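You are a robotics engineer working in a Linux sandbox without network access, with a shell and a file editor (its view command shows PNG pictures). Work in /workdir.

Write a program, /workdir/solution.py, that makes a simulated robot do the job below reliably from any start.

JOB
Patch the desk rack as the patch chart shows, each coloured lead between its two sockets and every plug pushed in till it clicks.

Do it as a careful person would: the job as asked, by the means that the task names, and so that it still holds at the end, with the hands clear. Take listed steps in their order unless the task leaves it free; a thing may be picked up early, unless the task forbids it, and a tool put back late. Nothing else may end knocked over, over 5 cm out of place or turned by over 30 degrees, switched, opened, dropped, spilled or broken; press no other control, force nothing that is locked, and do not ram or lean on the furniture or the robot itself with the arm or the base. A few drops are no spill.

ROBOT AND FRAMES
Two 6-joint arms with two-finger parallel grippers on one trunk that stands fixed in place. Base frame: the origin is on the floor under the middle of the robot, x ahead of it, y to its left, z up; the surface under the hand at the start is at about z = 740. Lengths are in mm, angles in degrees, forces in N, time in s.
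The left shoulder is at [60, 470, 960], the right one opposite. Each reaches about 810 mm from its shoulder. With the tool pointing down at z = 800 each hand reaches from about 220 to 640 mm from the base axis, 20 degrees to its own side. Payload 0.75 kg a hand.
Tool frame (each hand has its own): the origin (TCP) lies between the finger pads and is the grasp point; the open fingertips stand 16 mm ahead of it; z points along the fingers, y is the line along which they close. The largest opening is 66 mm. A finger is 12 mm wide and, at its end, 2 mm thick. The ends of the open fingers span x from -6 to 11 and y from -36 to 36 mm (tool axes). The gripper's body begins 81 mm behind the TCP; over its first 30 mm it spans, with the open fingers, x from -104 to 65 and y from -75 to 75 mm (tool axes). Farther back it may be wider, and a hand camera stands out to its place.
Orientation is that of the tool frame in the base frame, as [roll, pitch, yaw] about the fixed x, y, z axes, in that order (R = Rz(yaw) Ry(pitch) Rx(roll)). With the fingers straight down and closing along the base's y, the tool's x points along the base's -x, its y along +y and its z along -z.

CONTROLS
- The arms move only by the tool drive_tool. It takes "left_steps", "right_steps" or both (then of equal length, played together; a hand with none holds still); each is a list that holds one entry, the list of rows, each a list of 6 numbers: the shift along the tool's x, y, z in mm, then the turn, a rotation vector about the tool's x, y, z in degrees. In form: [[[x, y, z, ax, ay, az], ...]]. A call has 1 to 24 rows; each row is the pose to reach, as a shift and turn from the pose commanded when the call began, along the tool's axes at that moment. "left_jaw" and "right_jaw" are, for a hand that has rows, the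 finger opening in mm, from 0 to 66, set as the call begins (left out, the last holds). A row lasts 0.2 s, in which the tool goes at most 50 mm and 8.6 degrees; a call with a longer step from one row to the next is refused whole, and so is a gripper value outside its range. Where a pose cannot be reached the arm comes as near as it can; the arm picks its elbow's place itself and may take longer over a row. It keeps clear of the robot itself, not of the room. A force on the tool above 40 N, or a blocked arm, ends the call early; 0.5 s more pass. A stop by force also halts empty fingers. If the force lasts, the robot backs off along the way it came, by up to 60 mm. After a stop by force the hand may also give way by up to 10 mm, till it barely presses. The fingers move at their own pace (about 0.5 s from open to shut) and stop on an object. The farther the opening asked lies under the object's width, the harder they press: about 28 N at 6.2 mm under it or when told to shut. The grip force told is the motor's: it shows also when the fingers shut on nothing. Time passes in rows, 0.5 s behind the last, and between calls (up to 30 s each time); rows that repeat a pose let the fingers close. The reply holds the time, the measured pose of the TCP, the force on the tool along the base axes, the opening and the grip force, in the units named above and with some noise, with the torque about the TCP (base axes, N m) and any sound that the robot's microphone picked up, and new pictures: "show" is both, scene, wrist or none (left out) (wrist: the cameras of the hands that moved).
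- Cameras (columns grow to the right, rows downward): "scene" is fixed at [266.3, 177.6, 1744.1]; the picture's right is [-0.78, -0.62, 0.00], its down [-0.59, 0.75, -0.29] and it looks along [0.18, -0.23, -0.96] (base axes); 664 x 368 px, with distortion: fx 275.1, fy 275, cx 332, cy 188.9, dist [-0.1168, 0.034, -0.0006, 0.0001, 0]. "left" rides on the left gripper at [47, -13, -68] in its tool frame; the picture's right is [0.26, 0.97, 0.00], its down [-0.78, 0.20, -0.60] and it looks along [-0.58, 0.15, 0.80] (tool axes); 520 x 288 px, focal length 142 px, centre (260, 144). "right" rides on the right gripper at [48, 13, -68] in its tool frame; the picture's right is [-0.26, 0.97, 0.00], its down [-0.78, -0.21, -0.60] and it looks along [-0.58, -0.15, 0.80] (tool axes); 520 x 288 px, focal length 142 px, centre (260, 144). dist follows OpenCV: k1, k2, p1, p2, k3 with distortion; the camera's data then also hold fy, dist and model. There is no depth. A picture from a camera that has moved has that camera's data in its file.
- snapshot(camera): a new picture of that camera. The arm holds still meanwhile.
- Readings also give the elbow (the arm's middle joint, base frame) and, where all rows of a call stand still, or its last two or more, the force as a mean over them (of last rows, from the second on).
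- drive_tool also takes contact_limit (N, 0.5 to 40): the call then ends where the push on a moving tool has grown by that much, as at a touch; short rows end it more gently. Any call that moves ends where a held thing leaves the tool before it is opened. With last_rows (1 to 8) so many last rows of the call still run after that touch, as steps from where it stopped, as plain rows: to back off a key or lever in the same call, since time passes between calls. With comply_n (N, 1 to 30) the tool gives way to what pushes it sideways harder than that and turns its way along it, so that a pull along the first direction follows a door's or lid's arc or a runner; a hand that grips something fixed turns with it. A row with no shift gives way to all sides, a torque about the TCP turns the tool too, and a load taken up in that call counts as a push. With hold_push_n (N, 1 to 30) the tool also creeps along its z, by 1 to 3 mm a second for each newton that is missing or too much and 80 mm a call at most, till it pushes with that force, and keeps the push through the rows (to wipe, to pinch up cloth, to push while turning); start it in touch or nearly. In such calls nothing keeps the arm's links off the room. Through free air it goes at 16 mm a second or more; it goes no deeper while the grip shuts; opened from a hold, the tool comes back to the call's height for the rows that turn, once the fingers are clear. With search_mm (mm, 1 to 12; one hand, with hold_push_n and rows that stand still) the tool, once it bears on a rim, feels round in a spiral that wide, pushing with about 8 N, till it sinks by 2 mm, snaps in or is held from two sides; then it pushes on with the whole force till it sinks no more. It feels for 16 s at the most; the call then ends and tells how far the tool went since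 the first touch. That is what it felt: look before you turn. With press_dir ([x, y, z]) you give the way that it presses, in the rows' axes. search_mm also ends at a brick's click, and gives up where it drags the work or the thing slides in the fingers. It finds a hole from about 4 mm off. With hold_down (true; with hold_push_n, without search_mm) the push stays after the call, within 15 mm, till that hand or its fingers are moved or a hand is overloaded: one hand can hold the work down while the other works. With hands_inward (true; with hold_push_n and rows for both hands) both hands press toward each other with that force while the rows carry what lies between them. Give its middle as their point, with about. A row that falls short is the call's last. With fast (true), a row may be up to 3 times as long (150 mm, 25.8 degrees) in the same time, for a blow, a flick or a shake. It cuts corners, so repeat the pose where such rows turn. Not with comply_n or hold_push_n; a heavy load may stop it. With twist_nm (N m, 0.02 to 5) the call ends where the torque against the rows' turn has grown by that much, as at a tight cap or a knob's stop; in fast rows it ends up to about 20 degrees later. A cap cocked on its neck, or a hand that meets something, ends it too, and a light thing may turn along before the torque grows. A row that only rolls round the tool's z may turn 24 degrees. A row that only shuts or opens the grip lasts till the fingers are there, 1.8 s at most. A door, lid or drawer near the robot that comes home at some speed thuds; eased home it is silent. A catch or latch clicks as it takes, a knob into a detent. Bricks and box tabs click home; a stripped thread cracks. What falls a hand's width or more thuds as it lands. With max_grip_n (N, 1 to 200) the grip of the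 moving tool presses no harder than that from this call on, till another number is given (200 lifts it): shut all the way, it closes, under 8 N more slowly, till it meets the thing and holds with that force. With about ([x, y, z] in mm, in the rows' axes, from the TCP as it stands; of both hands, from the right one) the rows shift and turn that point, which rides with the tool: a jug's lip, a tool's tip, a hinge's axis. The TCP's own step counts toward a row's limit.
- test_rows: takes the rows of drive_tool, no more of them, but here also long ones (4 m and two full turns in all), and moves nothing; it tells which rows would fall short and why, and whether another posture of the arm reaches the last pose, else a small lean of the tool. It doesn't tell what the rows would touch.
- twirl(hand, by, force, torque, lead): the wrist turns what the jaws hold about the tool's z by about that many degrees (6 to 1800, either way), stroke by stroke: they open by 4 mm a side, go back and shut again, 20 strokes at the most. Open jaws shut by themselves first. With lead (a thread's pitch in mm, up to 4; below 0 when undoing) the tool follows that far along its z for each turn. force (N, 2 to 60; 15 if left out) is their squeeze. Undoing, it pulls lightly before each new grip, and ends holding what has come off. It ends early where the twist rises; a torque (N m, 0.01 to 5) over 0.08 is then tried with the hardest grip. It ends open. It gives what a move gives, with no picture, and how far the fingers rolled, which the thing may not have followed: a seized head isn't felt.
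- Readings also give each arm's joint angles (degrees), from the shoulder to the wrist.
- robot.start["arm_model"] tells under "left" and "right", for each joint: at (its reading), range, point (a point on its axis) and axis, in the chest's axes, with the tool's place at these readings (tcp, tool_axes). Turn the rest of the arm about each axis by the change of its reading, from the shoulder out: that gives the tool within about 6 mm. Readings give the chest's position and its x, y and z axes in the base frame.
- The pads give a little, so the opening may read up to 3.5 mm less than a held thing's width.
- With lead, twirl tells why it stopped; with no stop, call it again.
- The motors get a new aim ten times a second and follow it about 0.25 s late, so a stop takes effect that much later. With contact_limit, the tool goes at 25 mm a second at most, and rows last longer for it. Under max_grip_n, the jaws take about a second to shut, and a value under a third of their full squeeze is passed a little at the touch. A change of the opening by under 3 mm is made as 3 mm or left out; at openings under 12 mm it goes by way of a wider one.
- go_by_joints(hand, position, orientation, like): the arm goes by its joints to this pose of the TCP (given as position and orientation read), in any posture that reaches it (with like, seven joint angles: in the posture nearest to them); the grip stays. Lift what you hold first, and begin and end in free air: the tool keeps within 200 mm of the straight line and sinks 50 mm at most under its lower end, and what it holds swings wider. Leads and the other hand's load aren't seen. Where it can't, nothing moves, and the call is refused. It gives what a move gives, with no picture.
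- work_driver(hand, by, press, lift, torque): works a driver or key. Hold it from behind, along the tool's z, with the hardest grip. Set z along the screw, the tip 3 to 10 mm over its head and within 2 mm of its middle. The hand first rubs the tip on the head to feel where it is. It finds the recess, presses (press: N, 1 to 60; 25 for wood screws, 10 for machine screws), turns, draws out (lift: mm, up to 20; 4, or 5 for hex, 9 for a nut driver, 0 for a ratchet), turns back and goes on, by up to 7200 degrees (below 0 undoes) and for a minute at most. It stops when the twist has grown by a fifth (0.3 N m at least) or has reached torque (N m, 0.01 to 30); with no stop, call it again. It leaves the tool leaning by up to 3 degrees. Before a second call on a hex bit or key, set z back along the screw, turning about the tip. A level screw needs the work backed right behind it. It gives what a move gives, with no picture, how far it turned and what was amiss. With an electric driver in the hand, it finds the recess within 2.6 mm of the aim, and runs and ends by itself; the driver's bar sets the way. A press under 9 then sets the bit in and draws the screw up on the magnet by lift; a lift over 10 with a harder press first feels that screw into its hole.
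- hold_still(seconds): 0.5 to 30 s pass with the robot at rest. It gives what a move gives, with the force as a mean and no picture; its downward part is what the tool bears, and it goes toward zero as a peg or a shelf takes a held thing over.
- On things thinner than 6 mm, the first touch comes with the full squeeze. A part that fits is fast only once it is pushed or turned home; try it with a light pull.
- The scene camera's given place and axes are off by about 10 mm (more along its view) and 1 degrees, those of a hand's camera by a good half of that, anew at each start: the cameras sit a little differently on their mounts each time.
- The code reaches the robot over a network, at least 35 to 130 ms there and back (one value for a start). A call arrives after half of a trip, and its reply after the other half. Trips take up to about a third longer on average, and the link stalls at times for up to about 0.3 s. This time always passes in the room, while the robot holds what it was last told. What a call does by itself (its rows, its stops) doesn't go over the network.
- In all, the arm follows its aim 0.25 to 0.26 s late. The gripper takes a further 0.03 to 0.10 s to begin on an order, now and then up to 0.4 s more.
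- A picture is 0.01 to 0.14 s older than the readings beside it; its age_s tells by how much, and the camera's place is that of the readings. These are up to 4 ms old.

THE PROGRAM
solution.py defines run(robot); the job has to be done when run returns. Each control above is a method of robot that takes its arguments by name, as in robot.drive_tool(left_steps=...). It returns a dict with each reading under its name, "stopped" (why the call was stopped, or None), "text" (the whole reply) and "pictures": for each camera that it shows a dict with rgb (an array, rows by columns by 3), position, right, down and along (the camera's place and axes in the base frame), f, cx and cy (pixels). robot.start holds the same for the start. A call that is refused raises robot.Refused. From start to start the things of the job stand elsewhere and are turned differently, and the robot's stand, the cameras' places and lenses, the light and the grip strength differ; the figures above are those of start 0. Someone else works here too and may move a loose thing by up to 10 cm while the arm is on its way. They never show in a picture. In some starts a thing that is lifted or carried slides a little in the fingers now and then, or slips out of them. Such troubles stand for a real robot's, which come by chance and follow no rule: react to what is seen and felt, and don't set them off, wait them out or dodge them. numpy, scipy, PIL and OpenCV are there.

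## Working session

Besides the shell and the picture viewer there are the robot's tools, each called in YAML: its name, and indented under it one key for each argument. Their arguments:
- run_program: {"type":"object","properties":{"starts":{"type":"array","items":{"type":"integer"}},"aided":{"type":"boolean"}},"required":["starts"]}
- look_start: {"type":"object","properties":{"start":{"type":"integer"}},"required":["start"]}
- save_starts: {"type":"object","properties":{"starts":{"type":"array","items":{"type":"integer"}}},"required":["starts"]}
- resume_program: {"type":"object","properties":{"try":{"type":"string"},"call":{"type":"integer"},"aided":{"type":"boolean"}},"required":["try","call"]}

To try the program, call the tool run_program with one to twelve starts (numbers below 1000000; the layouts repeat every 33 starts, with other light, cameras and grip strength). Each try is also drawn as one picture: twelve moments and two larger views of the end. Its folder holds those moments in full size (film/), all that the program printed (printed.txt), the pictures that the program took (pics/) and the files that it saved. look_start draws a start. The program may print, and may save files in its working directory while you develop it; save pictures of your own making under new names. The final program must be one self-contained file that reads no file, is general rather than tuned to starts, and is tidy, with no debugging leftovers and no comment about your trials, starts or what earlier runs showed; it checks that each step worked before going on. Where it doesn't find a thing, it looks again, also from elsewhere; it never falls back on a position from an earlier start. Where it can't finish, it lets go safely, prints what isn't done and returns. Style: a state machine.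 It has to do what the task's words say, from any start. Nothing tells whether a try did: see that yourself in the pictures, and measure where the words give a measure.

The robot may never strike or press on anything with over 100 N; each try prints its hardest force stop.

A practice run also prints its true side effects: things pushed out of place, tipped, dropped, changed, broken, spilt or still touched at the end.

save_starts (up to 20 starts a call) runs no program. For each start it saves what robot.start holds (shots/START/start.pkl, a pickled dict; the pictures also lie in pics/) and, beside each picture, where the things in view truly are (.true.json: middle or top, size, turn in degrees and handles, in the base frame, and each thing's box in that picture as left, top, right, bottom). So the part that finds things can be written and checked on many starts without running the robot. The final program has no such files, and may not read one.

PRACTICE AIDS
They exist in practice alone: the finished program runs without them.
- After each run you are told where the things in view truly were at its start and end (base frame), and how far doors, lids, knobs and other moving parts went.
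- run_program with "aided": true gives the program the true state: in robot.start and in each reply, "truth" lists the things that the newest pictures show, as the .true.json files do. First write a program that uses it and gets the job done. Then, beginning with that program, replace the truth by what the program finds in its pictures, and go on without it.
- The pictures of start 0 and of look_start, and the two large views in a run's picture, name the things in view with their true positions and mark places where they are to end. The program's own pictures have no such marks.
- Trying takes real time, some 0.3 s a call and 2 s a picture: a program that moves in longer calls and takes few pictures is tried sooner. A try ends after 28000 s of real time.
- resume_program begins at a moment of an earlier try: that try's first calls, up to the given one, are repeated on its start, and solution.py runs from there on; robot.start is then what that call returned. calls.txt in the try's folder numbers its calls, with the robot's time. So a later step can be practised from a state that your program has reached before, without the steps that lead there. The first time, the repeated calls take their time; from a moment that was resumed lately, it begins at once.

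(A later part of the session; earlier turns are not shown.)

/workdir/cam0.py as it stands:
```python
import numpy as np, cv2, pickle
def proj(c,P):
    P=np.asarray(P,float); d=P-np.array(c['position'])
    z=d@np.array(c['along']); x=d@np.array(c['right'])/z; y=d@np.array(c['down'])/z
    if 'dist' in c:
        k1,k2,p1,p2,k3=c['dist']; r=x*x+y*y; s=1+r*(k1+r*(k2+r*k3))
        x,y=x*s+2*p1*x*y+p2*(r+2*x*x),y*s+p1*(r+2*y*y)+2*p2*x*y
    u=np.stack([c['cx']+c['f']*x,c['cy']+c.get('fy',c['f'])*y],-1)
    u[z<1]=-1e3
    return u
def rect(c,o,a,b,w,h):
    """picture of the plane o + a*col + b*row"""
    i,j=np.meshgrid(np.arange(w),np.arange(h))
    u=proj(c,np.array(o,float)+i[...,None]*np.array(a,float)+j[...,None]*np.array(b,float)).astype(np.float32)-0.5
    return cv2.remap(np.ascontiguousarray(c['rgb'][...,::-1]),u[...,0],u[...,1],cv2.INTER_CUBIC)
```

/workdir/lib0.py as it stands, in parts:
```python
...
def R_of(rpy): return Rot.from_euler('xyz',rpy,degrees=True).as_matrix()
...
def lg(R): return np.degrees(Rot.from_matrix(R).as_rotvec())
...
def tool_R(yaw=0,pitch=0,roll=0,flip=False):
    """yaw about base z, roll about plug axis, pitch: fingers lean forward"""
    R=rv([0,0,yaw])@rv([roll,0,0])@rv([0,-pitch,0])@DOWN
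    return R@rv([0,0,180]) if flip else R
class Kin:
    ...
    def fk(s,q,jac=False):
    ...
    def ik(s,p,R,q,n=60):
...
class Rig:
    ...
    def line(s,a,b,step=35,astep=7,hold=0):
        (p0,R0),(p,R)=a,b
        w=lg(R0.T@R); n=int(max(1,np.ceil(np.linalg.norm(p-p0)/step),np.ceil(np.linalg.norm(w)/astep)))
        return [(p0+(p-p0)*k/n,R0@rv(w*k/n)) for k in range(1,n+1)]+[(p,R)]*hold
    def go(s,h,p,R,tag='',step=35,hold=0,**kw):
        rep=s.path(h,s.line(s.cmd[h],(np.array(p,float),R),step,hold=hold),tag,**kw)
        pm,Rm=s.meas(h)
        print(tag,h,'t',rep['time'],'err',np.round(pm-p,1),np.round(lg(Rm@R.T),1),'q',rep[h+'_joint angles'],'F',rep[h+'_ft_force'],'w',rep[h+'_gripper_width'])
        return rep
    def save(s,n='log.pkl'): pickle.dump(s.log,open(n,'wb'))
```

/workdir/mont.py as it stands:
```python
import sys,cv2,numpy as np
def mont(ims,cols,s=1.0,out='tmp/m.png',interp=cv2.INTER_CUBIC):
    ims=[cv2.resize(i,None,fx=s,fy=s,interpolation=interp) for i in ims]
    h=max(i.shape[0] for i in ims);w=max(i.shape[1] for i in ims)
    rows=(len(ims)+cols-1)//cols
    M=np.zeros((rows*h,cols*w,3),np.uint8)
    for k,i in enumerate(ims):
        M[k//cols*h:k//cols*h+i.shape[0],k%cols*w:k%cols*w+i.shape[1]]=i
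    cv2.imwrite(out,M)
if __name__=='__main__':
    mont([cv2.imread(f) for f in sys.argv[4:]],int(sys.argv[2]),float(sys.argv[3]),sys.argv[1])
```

View /workdir/tmp/a.png

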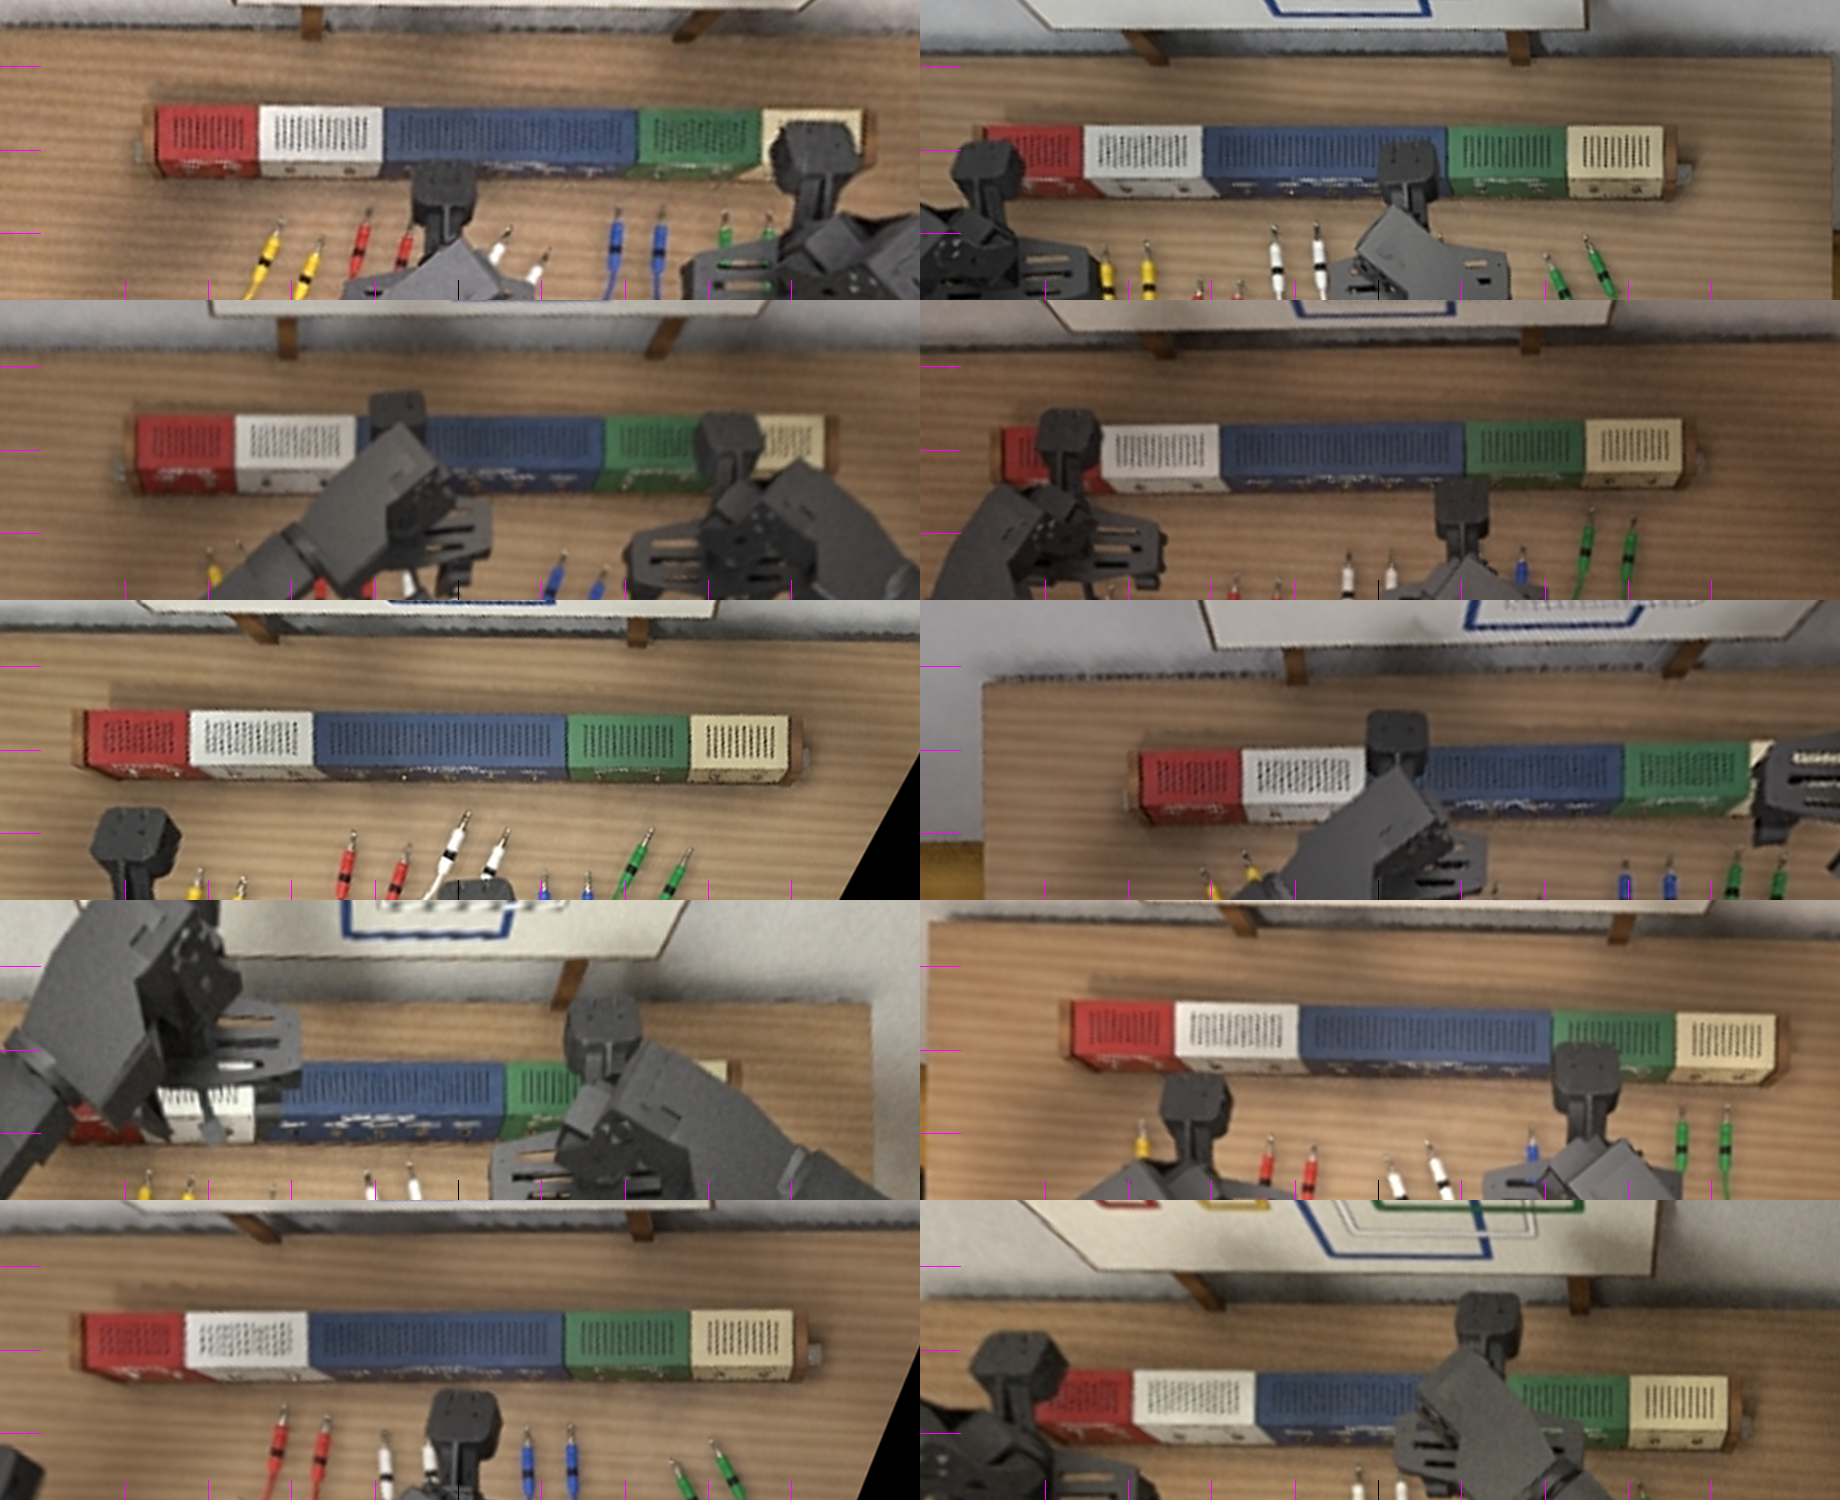

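```bash
cd /workdir; cat > k2.py <<'E'
from lib0 import *
np.set_printoptions(suppress=True,precision=2,linewidth=160)
L=pickle.load(open('runs/004_start0/log.pkl','rb'))
d=L[0]['rep']
K=Kin(d['arm_model']['left'],d['chest position'],d['chest axes'])
prev=None
for e in L:
    r=e['rep']; q=np.array(r['left_joint angles'])[[0,1,3,4,5,6]]
    p,R=K.fk(q); pm=np.array(r['left_position']);Rm=R_of(r['left_orientation'])
    qm,_=K.ik(pm,Rm,q); qc,_=K.ik(*e['cmd']['left'],q)
    print(e['tag'],'fk',p-pm,lg(R@Rm.T),'dq',qm-qc,'move',None if prev is None else np.round(qc-prev)); prev=qc
    if 'left' in r['pictures']:
        c=r['pictures']['left']; print('      cam',Rm.T@(c['position']-pm),Rm.T@c['right']*100,Rm.T@c['along']*100)
print(L[-1]['rep'].keys())
print(L[-1]['rep']['truth'])
E
python3 k2.py
```

```text
start fk [ 0.45 -0.26  0.3 ] [-0.04 -0.08 -0.05] dq [0. 0. 0. 0. 0. 0.] move None
      cam [ 47.29 -12.98 -67.45] [25.65 96.66 -0.08] [-57.6   15.35  80.29]
park fk [ 0.35 -0.26  0.2 ] [-0.04 -0.08 -0.05] dq [-0.01  0.01 -0.04 -0.    0.03 -0.01] move [0. 0. 0. 0. 0. 0.]
a fk [ 0.19 -0.34  0.01] [ 0.   -0.08 -0.07] dq [ 0.23  1.75 -1.01  0.23  0.49 -0.17] move [-17. -11.  35.  -0. -24. -17.]
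      cam [ 47.73 -12.74 -67.23] [25.68 96.65 -0.06] [-57.62  15.35  80.27]
b fk [-0.05 -0.14 -0.51] [ 0.02  0.03 -0.03] dq [-0.3  -0.76 -0.6   1.27  0.51 -0.91] move [  2.   6.   9. -21. -28.  17.]
      cam [ 47.57 -12.74 -66.93] [25.67 96.65 -0.04] [-57.57  15.33  80.33]
c fk [-0.15  0.01 -0.28] [ 0.02 -0.02  0.07] dq [-0.16 -0.72 -0.64  2.07  0.35 -1.7 ] move [  0.   5.   1. -22. -10.  21.]
      cam [ 47.94 -12.93 -67.3 ] [25.68 96.65 -0.16] [-57.62  15.44  80.26]
c2 fk [-0.46 -0.21 -0.63] [-0.07  0.07  0.05] dq [-0.05 -0.53 -0.37  0.6  -0.36 -0.17] move [ 0.  0.  0. -0. -0.  0.]
      cam [ 48.21 -12.87 -67.35] [25.74 96.63 -0.11] [-57.54  15.41  80.32]
c3 fk [ 0.33 -0.5   0.33] [-0.14 -0.02  0.04] dq [ 0.   -0.51  0.32 -0.32 -0.29  0.6 ] move [  9.  10. -20.   7.  12.  -2.]
      cam [ 47.6  -12.75 -67.56] [25.64 96.66 -0.08] [-57.56  15.33  80.32]
d fk [ 0.1  -0.08  0.07] [0.03 0.05 0.05] dq [ 0.08  1.15  0.25  0.27 -1.08 -0.02] move [-11. -23.   8.  36.  29. -36.]
e fk [ 0.22 -0.13 -0.13] [ 0.   -0.09  0.02] dq [-0.06  1.1   0.02  0.6   0.22 -0.07] move [  0.  -0.   0.  -0.  -0. -90.]
      cam [ 47.21 -12.78 -67.18] [25.72 96.64 -0.  ] [-57.6   15.33  80.29]
f fk [ 0.19 -0.19  0.11] [-0.06 -0.11  0.03] dq [-0.04  1.06 -0.13  0.55  0.32 -0.14] move [ -0.  -0.   0.   0.  -0. -89.]
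      cam [ 47.43 -12.43 -67.11] [25.7  96.64  0.  ] [-57.72  15.35  80.2 ]
g fk [ 0.31 -0.11 -0.36] [ 0.06 -0.03  0.01] dq [-0.23  0.84 -0.58  1.26  0.64 -0.73] move [  4.  -3.  14. -32. -30.  25.]
      cam [ 47.28 -12.29 -67.29] [25.64 96.65  0.15] [-57.72  15.2   80.23]
h fk [-0.06  0.22 -0.09] [0.03 0.01 0.08] dq [-0.21 -1.08 -0.58  1.1  -0.67 -0.53] move [  8.   5.  16. -69.   4.  72.]
      cam [ 46.92 -12.5  -67.68] [25.65 96.66  0.2 ] [-57.81  15.16  80.18]
i fk [-0.18  0.13 -0.83] [ 0.08  0.1  -0.02] dq [ 0.28 -0.93  0.5  -0.43 -0.41  0.21] move [ -8.   4. -12.  57. -14. -58.]
      cam [ 47.1  -12.43 -67.54] [25.65 96.65  0.13] [-57.82  15.25  80.15]
j fk [ 0.09  0.38 -0.33] [0.   0.01 0.05] dq [ 0.42 -0.57 -0.12  1.05 -0.09 -0.5 ] move [ -5.   9. -12.   5.  -0. -10.]
      cam [ 47.26 -12.59 -67.27] [25.73 96.63  0.08] [-57.74  15.3   80.2 ]
dict_keys(['stopped', 'text', 'time', 'left_position', 'left_orientation', 'left_ft_force', 'left_moment', 'left_gripper_width', 'left_grasp_force', 'left_joint angles', 'left_elbow', 'right_position', 'right_orientation', 'right_ft_force', 'right_moment', 'right_gripper_width', 'right_grasp_force', 'right_joint angles', 'right_elbow', "left joints allow a turn about the tool's z of", 'chest position', 'chest axes', 'truth', 'pictures'])
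[{'name': 'red patch lead', 'centre': [356.0, 104.0, 744.0], 'corners': [[314.0, 154.0, 743.0], [296.0, 80.0, 743.0], [430.0, 59.0, 747.0], [442.0, 110.0, 747.0]], 'top_z': 747.0}, {'name': 'red patch plug', 'centre': [482.0, 100.0, 747.0], 'size': [14.0, 14.0, 82.0], 'yaw': -104.0, 'tilt': 90, 'foot_top_z': [740.0, 754.0]}, {'name': 'red patch plug', 'centre': [469.0, 49.0, 747.0], 'size': [14.0, 14.0, 82.0], 'yaw': -104.0, 'tilt': 90, 'foot_top_z': [740.0, 754.0]}, {'name': 'yellow patch lead', 'centre': [345.0, 232.0, 744.0], 'corners': [[312.0, 287.0, 743.0], [282.0, 217.0, 743.0], [411.0, 176.0, 747.0], [431.0, 224.0, 747.0]], 'top_z': 747.0}, {'name': 'yellow patch plug', 'centre': [469.0, 208.0, 747.0], 'size': [14.0, 14.0, 82.0], 'yaw': -113.0, 'tilt': 90, 'foot_top_z': [740.0, 754.0]}, {'name': 'yellow patch plug', 'centre': [449.0, 160.0, 747.0], 'size': [14.0, 14.0, 82.0], 'yaw': -113.0, 'tilt': 90, 'foot_top_z': [740.0, 754.0]}, {'name': 'blue patch lead', 'centre': [362.0, -219.0, 744.0], 'corners': [[313.0, -177.0, 743.0], [308.0, -252.0, 743.0], [443.0, -251.0, 747.0], [447.0, -199.0, 747.0]], 'top_z': 747.0}, {'name': 'blue patch plug', 'centre': [488.0, -202.0, 747.0], 'size': [14.0, 14.0, 82.0], 'yaw': -94.0, 'tilt': 90, 'foot_top_z': [740.0, 754.0]}, {'name': 'blue patch plug', 'centre': [484.0, -254.0, 747.0], 'size': [14.0, 14.0, 82.0], 'yaw': -94.0, 'tilt': 90, 'foot_top_z': [740.0, 754.0]}, {'name': 'white patch lead', 'centre': [343.0, -17.0, 744.0], 'corners': [[317.0, 42.0, 743.0], [279.0, -23.0, 743.0], [401.0, -81.0, 747.0], [428.0, -36.0, 747.0]], 'top_z': 747.0}, {'name': 'white patch plug', 'centre': [463.0, -57.0, 747.0], 'size': [14.0, 14.0, 82.0], 'yaw': -120.0, 'tilt': 90, 'foot_top_z': [740.0, 754.0]}, {'name': 'white patch plug', 'centre':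 [437.0, -102.0, 747.0], 'size': [14.0, 14.0, 82.0], 'yaw': -120.0, 'tilt': 90, 'foot_top_z': [740.0, 754.0]}, {'name': 'green patch lead', 'centre': [356.0, -354.0, 744.0], 'corners': [[440.0, -330.0, 747.0], [305.0, -315.0, 743.0], [303.0, -391.0, 743.0], [438.0, -382.0, 747.0]], 'top_z': 747.0}, {'name': 'green patch plug', 'centre': [481.0, -331.0, 747.0], 'size': [14.0, 14.0, 82.0], 'yaw': -91.0, 'tilt': 90, 'foot_top_z': [740.0, 754.0]}, {'name': 'green patch plug', 'centre': [479.0, -383.0, 747.0], 'size': [14.0, 14.0, 82.0], 'yaw': -91.0, 'tilt': 90, 'foot_top_z': [740.0, 754.0]}]
```

```bash
cd /workdir; cat > exp2.py <<'E'
def run(robot):
    g=Rig(robot)
    try:
        g.go('right',[330,-400,1000],tool_R(),'park')
        for h,s,ys in(('left',1,(320,240,160,80,0)),('right',-1,(-420,-340,-260,-180,-100))):
            g.go(h,[420,s*150,950],tool_R(0,20),'a',show='wrist')
            g.go(h,[470,s*150,950],tool_R(0,70),'chart',show='both')
            g.go(h,[470,s*150,1000],tool_R(0,90),'chart2',show='wrist')
            g.go(h,[470,ys[0],900],tool_R(0,70),'a')
            for y in ys:
                g.go(h,[520,y,830],tool_R(0,70),'front',show='wrist',hold=2)
            g.go(h,[420,s*150,950],tool_R(0,50),'a')
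            g.go(h,[400,s*200,950],tool_R(0,0),'a')
            g.go(h,[400,s*200,950],tool_R(-s*90,0),'a')
            g.go(h,[400,s*200,950],tool_R(-s*179,0),'a')
            g.go(h,[400,s*200,950],tool_R(0,30,0,True),'top',show='wrist')
            g.go(h,[400,s*100,900],tool_R(0,30,0,True),'top',show='wrist')
            g.go(h,[450,s*200,850],tool_R(0,30,0,True),'top',show='wrist')
            for y in ys:
                roll=-s*float(np.clip((200-abs(y))*0.15,0,30))
                g.go(h,[505,y,800],tool_R(0,30,roll,True),'work',show='wrist',hold=2,jaw=14)
            R=tool_R(0,30,0,True); p=np.array([490,s*180,800.])
            g.go(h,p,R,'small')
            for d in ([0,0,-2],[0,0,-2],[0,0,-2],[0,0,2],[0,0,2],[0,0,2],[0,0,2],[0,0,2],[0,0,2],[0,0,2],[0,0,0],[0,0,0],[5,0,0],[5,0,0],[5,0,0],[5,0,0],[0,2,0],[0,2,0],[0,2,0],[0,-2,0],[0,-2,0],[0,-2,0],[-5,0,0],[-5,0,0],[-5,0,0]):
                p=p+d; g.go(h,p,R,'small%s'%d)
            g.go(h,[330,s*380,950],tool_R(0,20,0,True),'park',show='both')
    finally:
        g.save()
E
cat lib0.py exp2.py > solution.py
```

```text
(no output)
```

run_program:
  starts: [0]

```text
start 0: the program ran to its end; ended at 126 s after 97 calls; force stops 0; side effects: none; picture: runs/005_start0/film.png
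truly, at the start (base frame, mm): red patch lead middle [356.0, 104.0, 744.0]; red patch plug middle [482.0, 100.0, 747.0], turned -104.0 degrees; red patch plug middle [469.0, 49.0, 747.0], turned -104.0 degrees; yellow patch lead middle [345.0, 232.0, 744.0]; yellow patch plug middle [469.0, 208.0, 747.0], turned -113.0 degrees; yellow patch plug middle [449.0, 160.0, 747.0], turned -113.0 degrees; blue patch lead middle [362.0, -219.0, 744.0]; blue patch plug middle [488.0, -202.0, 747.0], turned -94.0 degrees; blue patch plug middle [484.0, -254.0, 747.0], turned -94.0 degrees; white patch lead middle [343.0, -17.0, 744.0]; white patch plug middle [463.0, -57.0, 747.0], turned -120.0 degrees; white patch plug middle [437.0, -102.0, 747.0], turned -120.0 degrees; green patch lead middle [356.0, -354.0, 744.0]; green patch plug middle [481.0, -331.0, 747.0], turned -91.0 degrees; green patch plug middle [479.0, -383.0, 747.0], turned -91.0 degrees
truly, at the end (base frame, mm): red patch lead middle [356.0, 104.0, 744.0]; red patch plug middle [482.0, 100.0, 747.0], turned -104.0 degrees; red patch plug middle [469.0, 49.0, 747.0], turned -104.0 degrees; yellow patch lead middle [345.0, 232.0, 744.0]; yellow patch plug middle [469.0, 208.0, 747.0], turned -113.0 degrees; yellow patch plug middle [449.0, 160.0, 747.0], turned -113.0 degrees; blue patch lead middle [362.0, -219.0, 744.0]; blue patch plug middle [488.0, -202.0, 747.0], turned -94.0 degrees; blue patch plug middle [484.0, -254.0, 747.0], turned -94.0 degrees; white patch lead middle [343.0, -17.0, 744.0]; white patch plug middle [463.0, -57.0, 747.0], turned -120.0 degrees; white patch plug middle [437.0, -102.0, 747.0], turned -120.0 degrees; green patch lead middle [356.0, -354.0, 744.0]; green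 patch plug middle [481.0, -331.0, 747.0], turned -91.0 degrees; green patch plug middle [479.0, -383.0, 747.0], turned -91.0 degrees
1.2 err [-6.4  0.3 -9.6] [-2.   1.4 -0.5] q [42.2, 34.8, 0.0, 97.3, -39.1, 33.5, -107.6] F [1.8, 0.3, -4.4] w 14.3
small[0, 0, 2] right t 112.0 err [-6.   0.  -9.5] [-2.1  1.4 -0.7] q [42.2, 34.5, 0.0, 97.2, -38.8, 33.8, -107.8] F [0.6, 0.1, -5.5] w 14.3
small[0, 0, 0] right t 112.8 err [-5.9  0.1 -9.2] [-2.1  1.4 -0.7] q [42.2, 34.5, 0.0, 97.2, -38.8, 33.9, -107.8] F [1.1, 0.1, -5.2] w 14.3
small[0, 0, 0] right t 113.5 err [-5.9  0.1 -9.1] [-2.   1.4 -0.6] q [42.2, 34.5, 0.0, 97.2, -38.8, 33.9, -107.8] F [1.4, 0.6, -4.1] w 14.3
small[5, 0, 0] right t 114.3 err [-6.   0.6 -5.3] [-1.8  1.1 -0.5] q [41.8, 34.5, 0.0, 96.4, -38.3, 34.0, -108.9] F [-1.9, -1.9, -3.0] w 14.3
small[5, 0, 0] right t 115.1 err [-5.6  2.1 -0.5] [-1.5  0.7 -0.5] q [41.5, 34.4, 0.0, 95.4, -37.6, 34.3, -109.9] F [-3.6, -2.0, -1.1] w 14.3
small[5, 0, 0] right t 115.9 err [-3.8  3.2  4.9] [-1.   0.3 -0.5] q [41.0, 34.4, 0.0, 94.2, -37.0, 34.5, -111.0] F [-5.6, -3.5, -0.4] w 14.3
small[5, 0, 0] right t 116.7 err [-3.8  3.9  8.4] [-0.9  0.  -0.5] q [40.7, 34.6, 0.0, 93.2, -36.5, 34.7, -111.8] F [-6.5, -5.4, 1.4] w 14.3
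small[0, 2, 0] right t 117.5 err [-2.5  3.2  8.7] [-0.8  0.  -0.5] q [40.7, 34.8, 0.0, 92.8, -36.4, 34.9, -112.0] F [-6.0, -4.4, 0.7] w 14.3
small[0, 2, 0] right t 118.2 err [-2.1  1.2  7.7] [-0.9  0.  -0.7] q [40.7, 35.0, 0.0, 92.5, -36.3, 35.0, -112.0] F [-5.0, -5.5, 1.2] w 14.3
small[0, 2, 0] right t 119.0 err [-1.9  1.5  8.2] [-0.9  0.  -0.6] q [40.9, 35.2, 0.0, 92.1, -36.3, 35.3, -112.0] F [-5.0, -5.6, 2.1] w 14.3
small[0, -2, 0] right t 119.8 err [-1.8  3.6  8.2] [-0.9  0.  -0.6] q [40.9, 35.2, 0.0, 92.1, -36.3, 35.3, -112.0] F [0.3, -0.2, 1.8] w 14.3
small[0, -2, 0] right t 120.6 err [-1.1  3.8  7.8] [-0.9  0.  -0.8] q [40.7, 35.2, 0.0, 92.1, -36.3, 35.3, -112.0] F [1.2, 1.9, 1.1] w 14.3
small[0, -2, 0] right t 121.3 err [-2.2  3.9  5.7] [-1.   0.2 -0.8] q [40.6, 35.2, 0.0, 92.6, -36.3, 35.1, -112.0] F [2.2, 3.0, 0.8] w 14.3
small[-5, 0, 0] right t 122.1 err [-1.2  0.3  0.8] [-1.6  0.6 -0.9] q [40.6, 35.2, 0.0, 93.6, -36.8, 34.9, -111.4] F [4.9, 4.0, -0.5] w 14.3
small[-5, 0, 0] right t 122.9 err [-3.1 -0.8 -5.2] [-1.9  1.1 -0.9] q [41.1, 35.2, 0.0, 94.8, -37.4, 34.7, -110.3] F [5.8, 4.8, -2.9] w 14.3
small[-5, 0, 0] right t 123.7 err [-3.1 -1.4 -7.7] [-2.2  1.3 -0.8] q [41.4, 35.1, 0.0, 95.7, -38.0, 34.4, -109.3] F [6.0, 5.9, -3.3] w 14.3
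park right t 126.1 err [-2.2  9.2  8.8] [-0.8 -0.2 -0.4] q [27.3, -21.3, 0.0, 133.8, -13.0, 50.4, -145.6] F [4.2, 2.9, 0.4] w 14.3
```

```bash
cd /workdir; cat > v1.py <<'E'
import pickle,sys,cv2,numpy as np
from mont import mont
L=pickle.load(open(sys.argv[1]+'/log.pkl','rb'))
tags=sys.argv[2].split(','); ims=[]
for i,e in enumerate(L):
    if any(e['tag'].startswith(t) for t in tags):
        for c,p in e['rep']['pictures'].items():
            if c!='scene':
                im=np.ascontiguousarray(p['rgb'][...,::-1]); cv2.putText(im,f'{i} {e["tag"]}',(5,280),0,0.45,(255,0,255)); ims.append(im)
mont(ims,int(sys.argv[3]),float(sys.argv[4]),'tmp/a.png')
E
python3 v1.py runs/005_start0 front,work,chart,top 4 1
```

```text
(no output)
```

View /workdir/tmp/a.png

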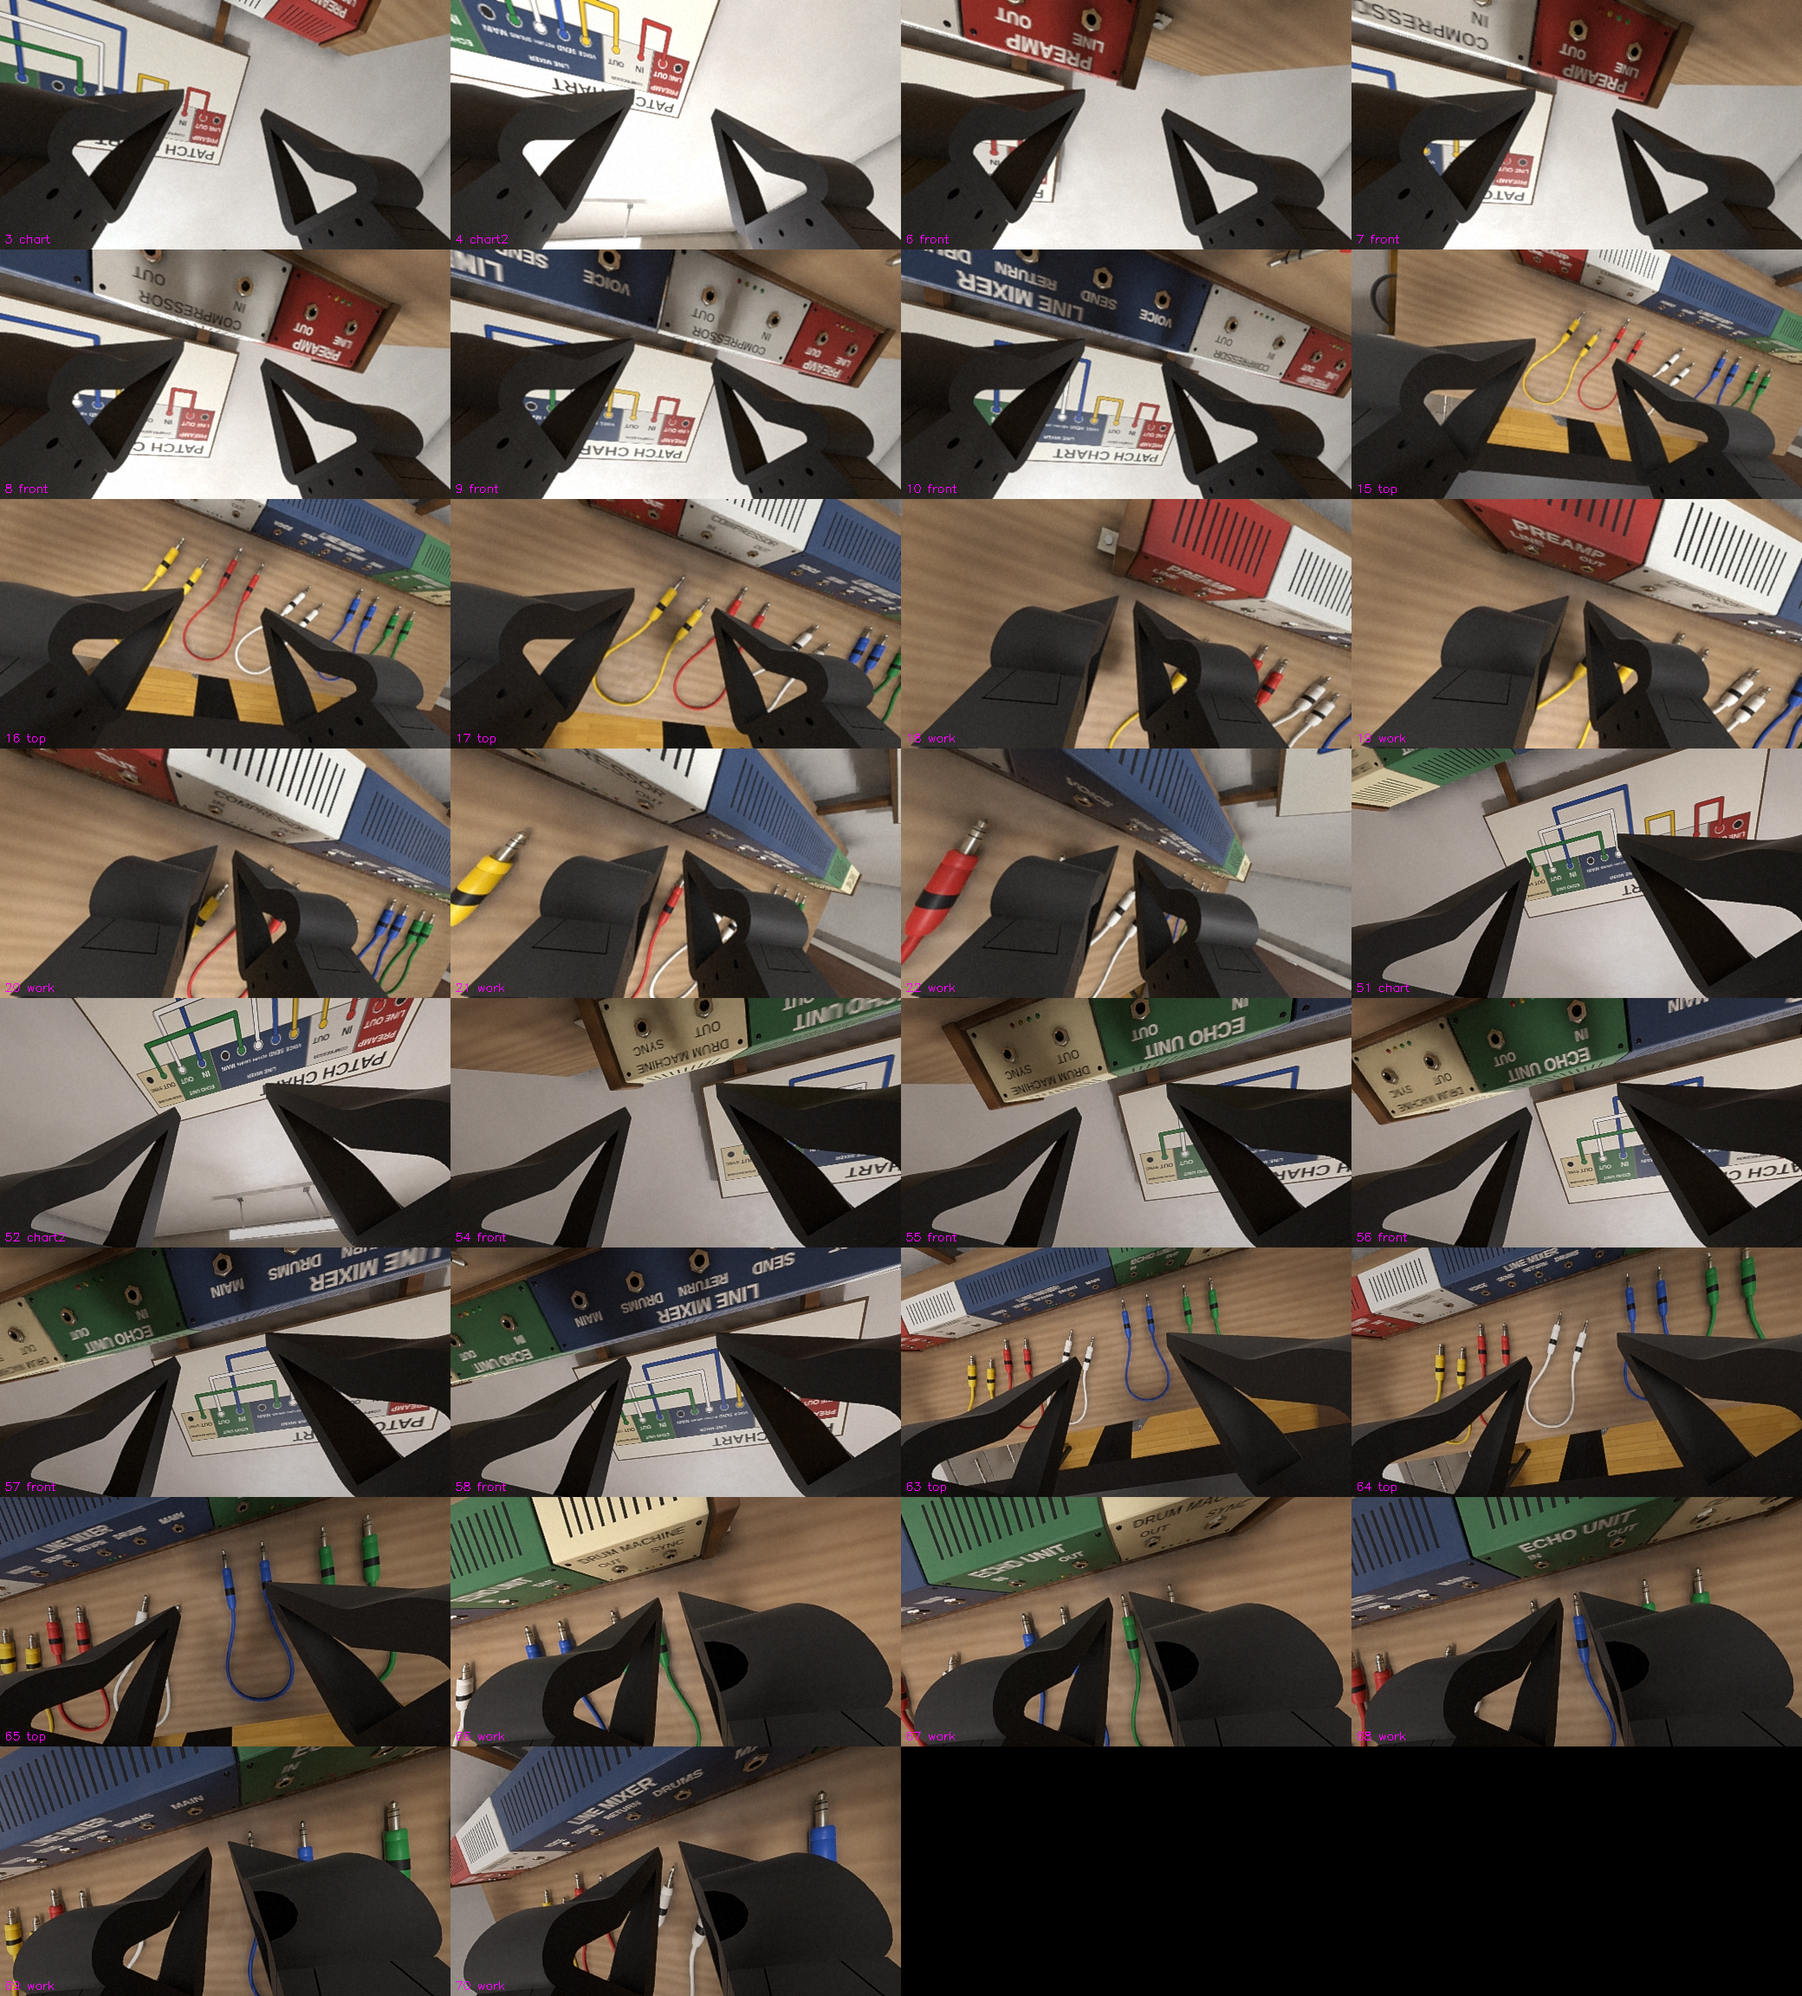

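```bash
cd /workdir; cat > v2.py <<'E'
from cam0 import *; from mont import mont
L=pickle.load(open('runs/005_start0/log.pkl','rb'))
ims=[]
for i in (7,9,10,15,55,56,58,63):
    c=[p for k,p in L[i]['rep']['pictures'].items() if k!='scene'][0]
    im=rect(c,[568,400,850],[0,-.5,0],[0,0,-.5],1800,250)
    for y in range(-500,400,50): cv2.line(im,(int((400-y)*2),235),(int((400-y)*2),250),(255,0,255) if y else (0,255,255))
    for z in range(740,850,20): cv2.line(im,(0,int((850-z)*2)),(20,int((850-z)*2)),(255,0,255))
    ims.append(im)
mont(ims,1,1,'tmp/a.png')
E
python3 v2.py
```

```text
(no output)
```

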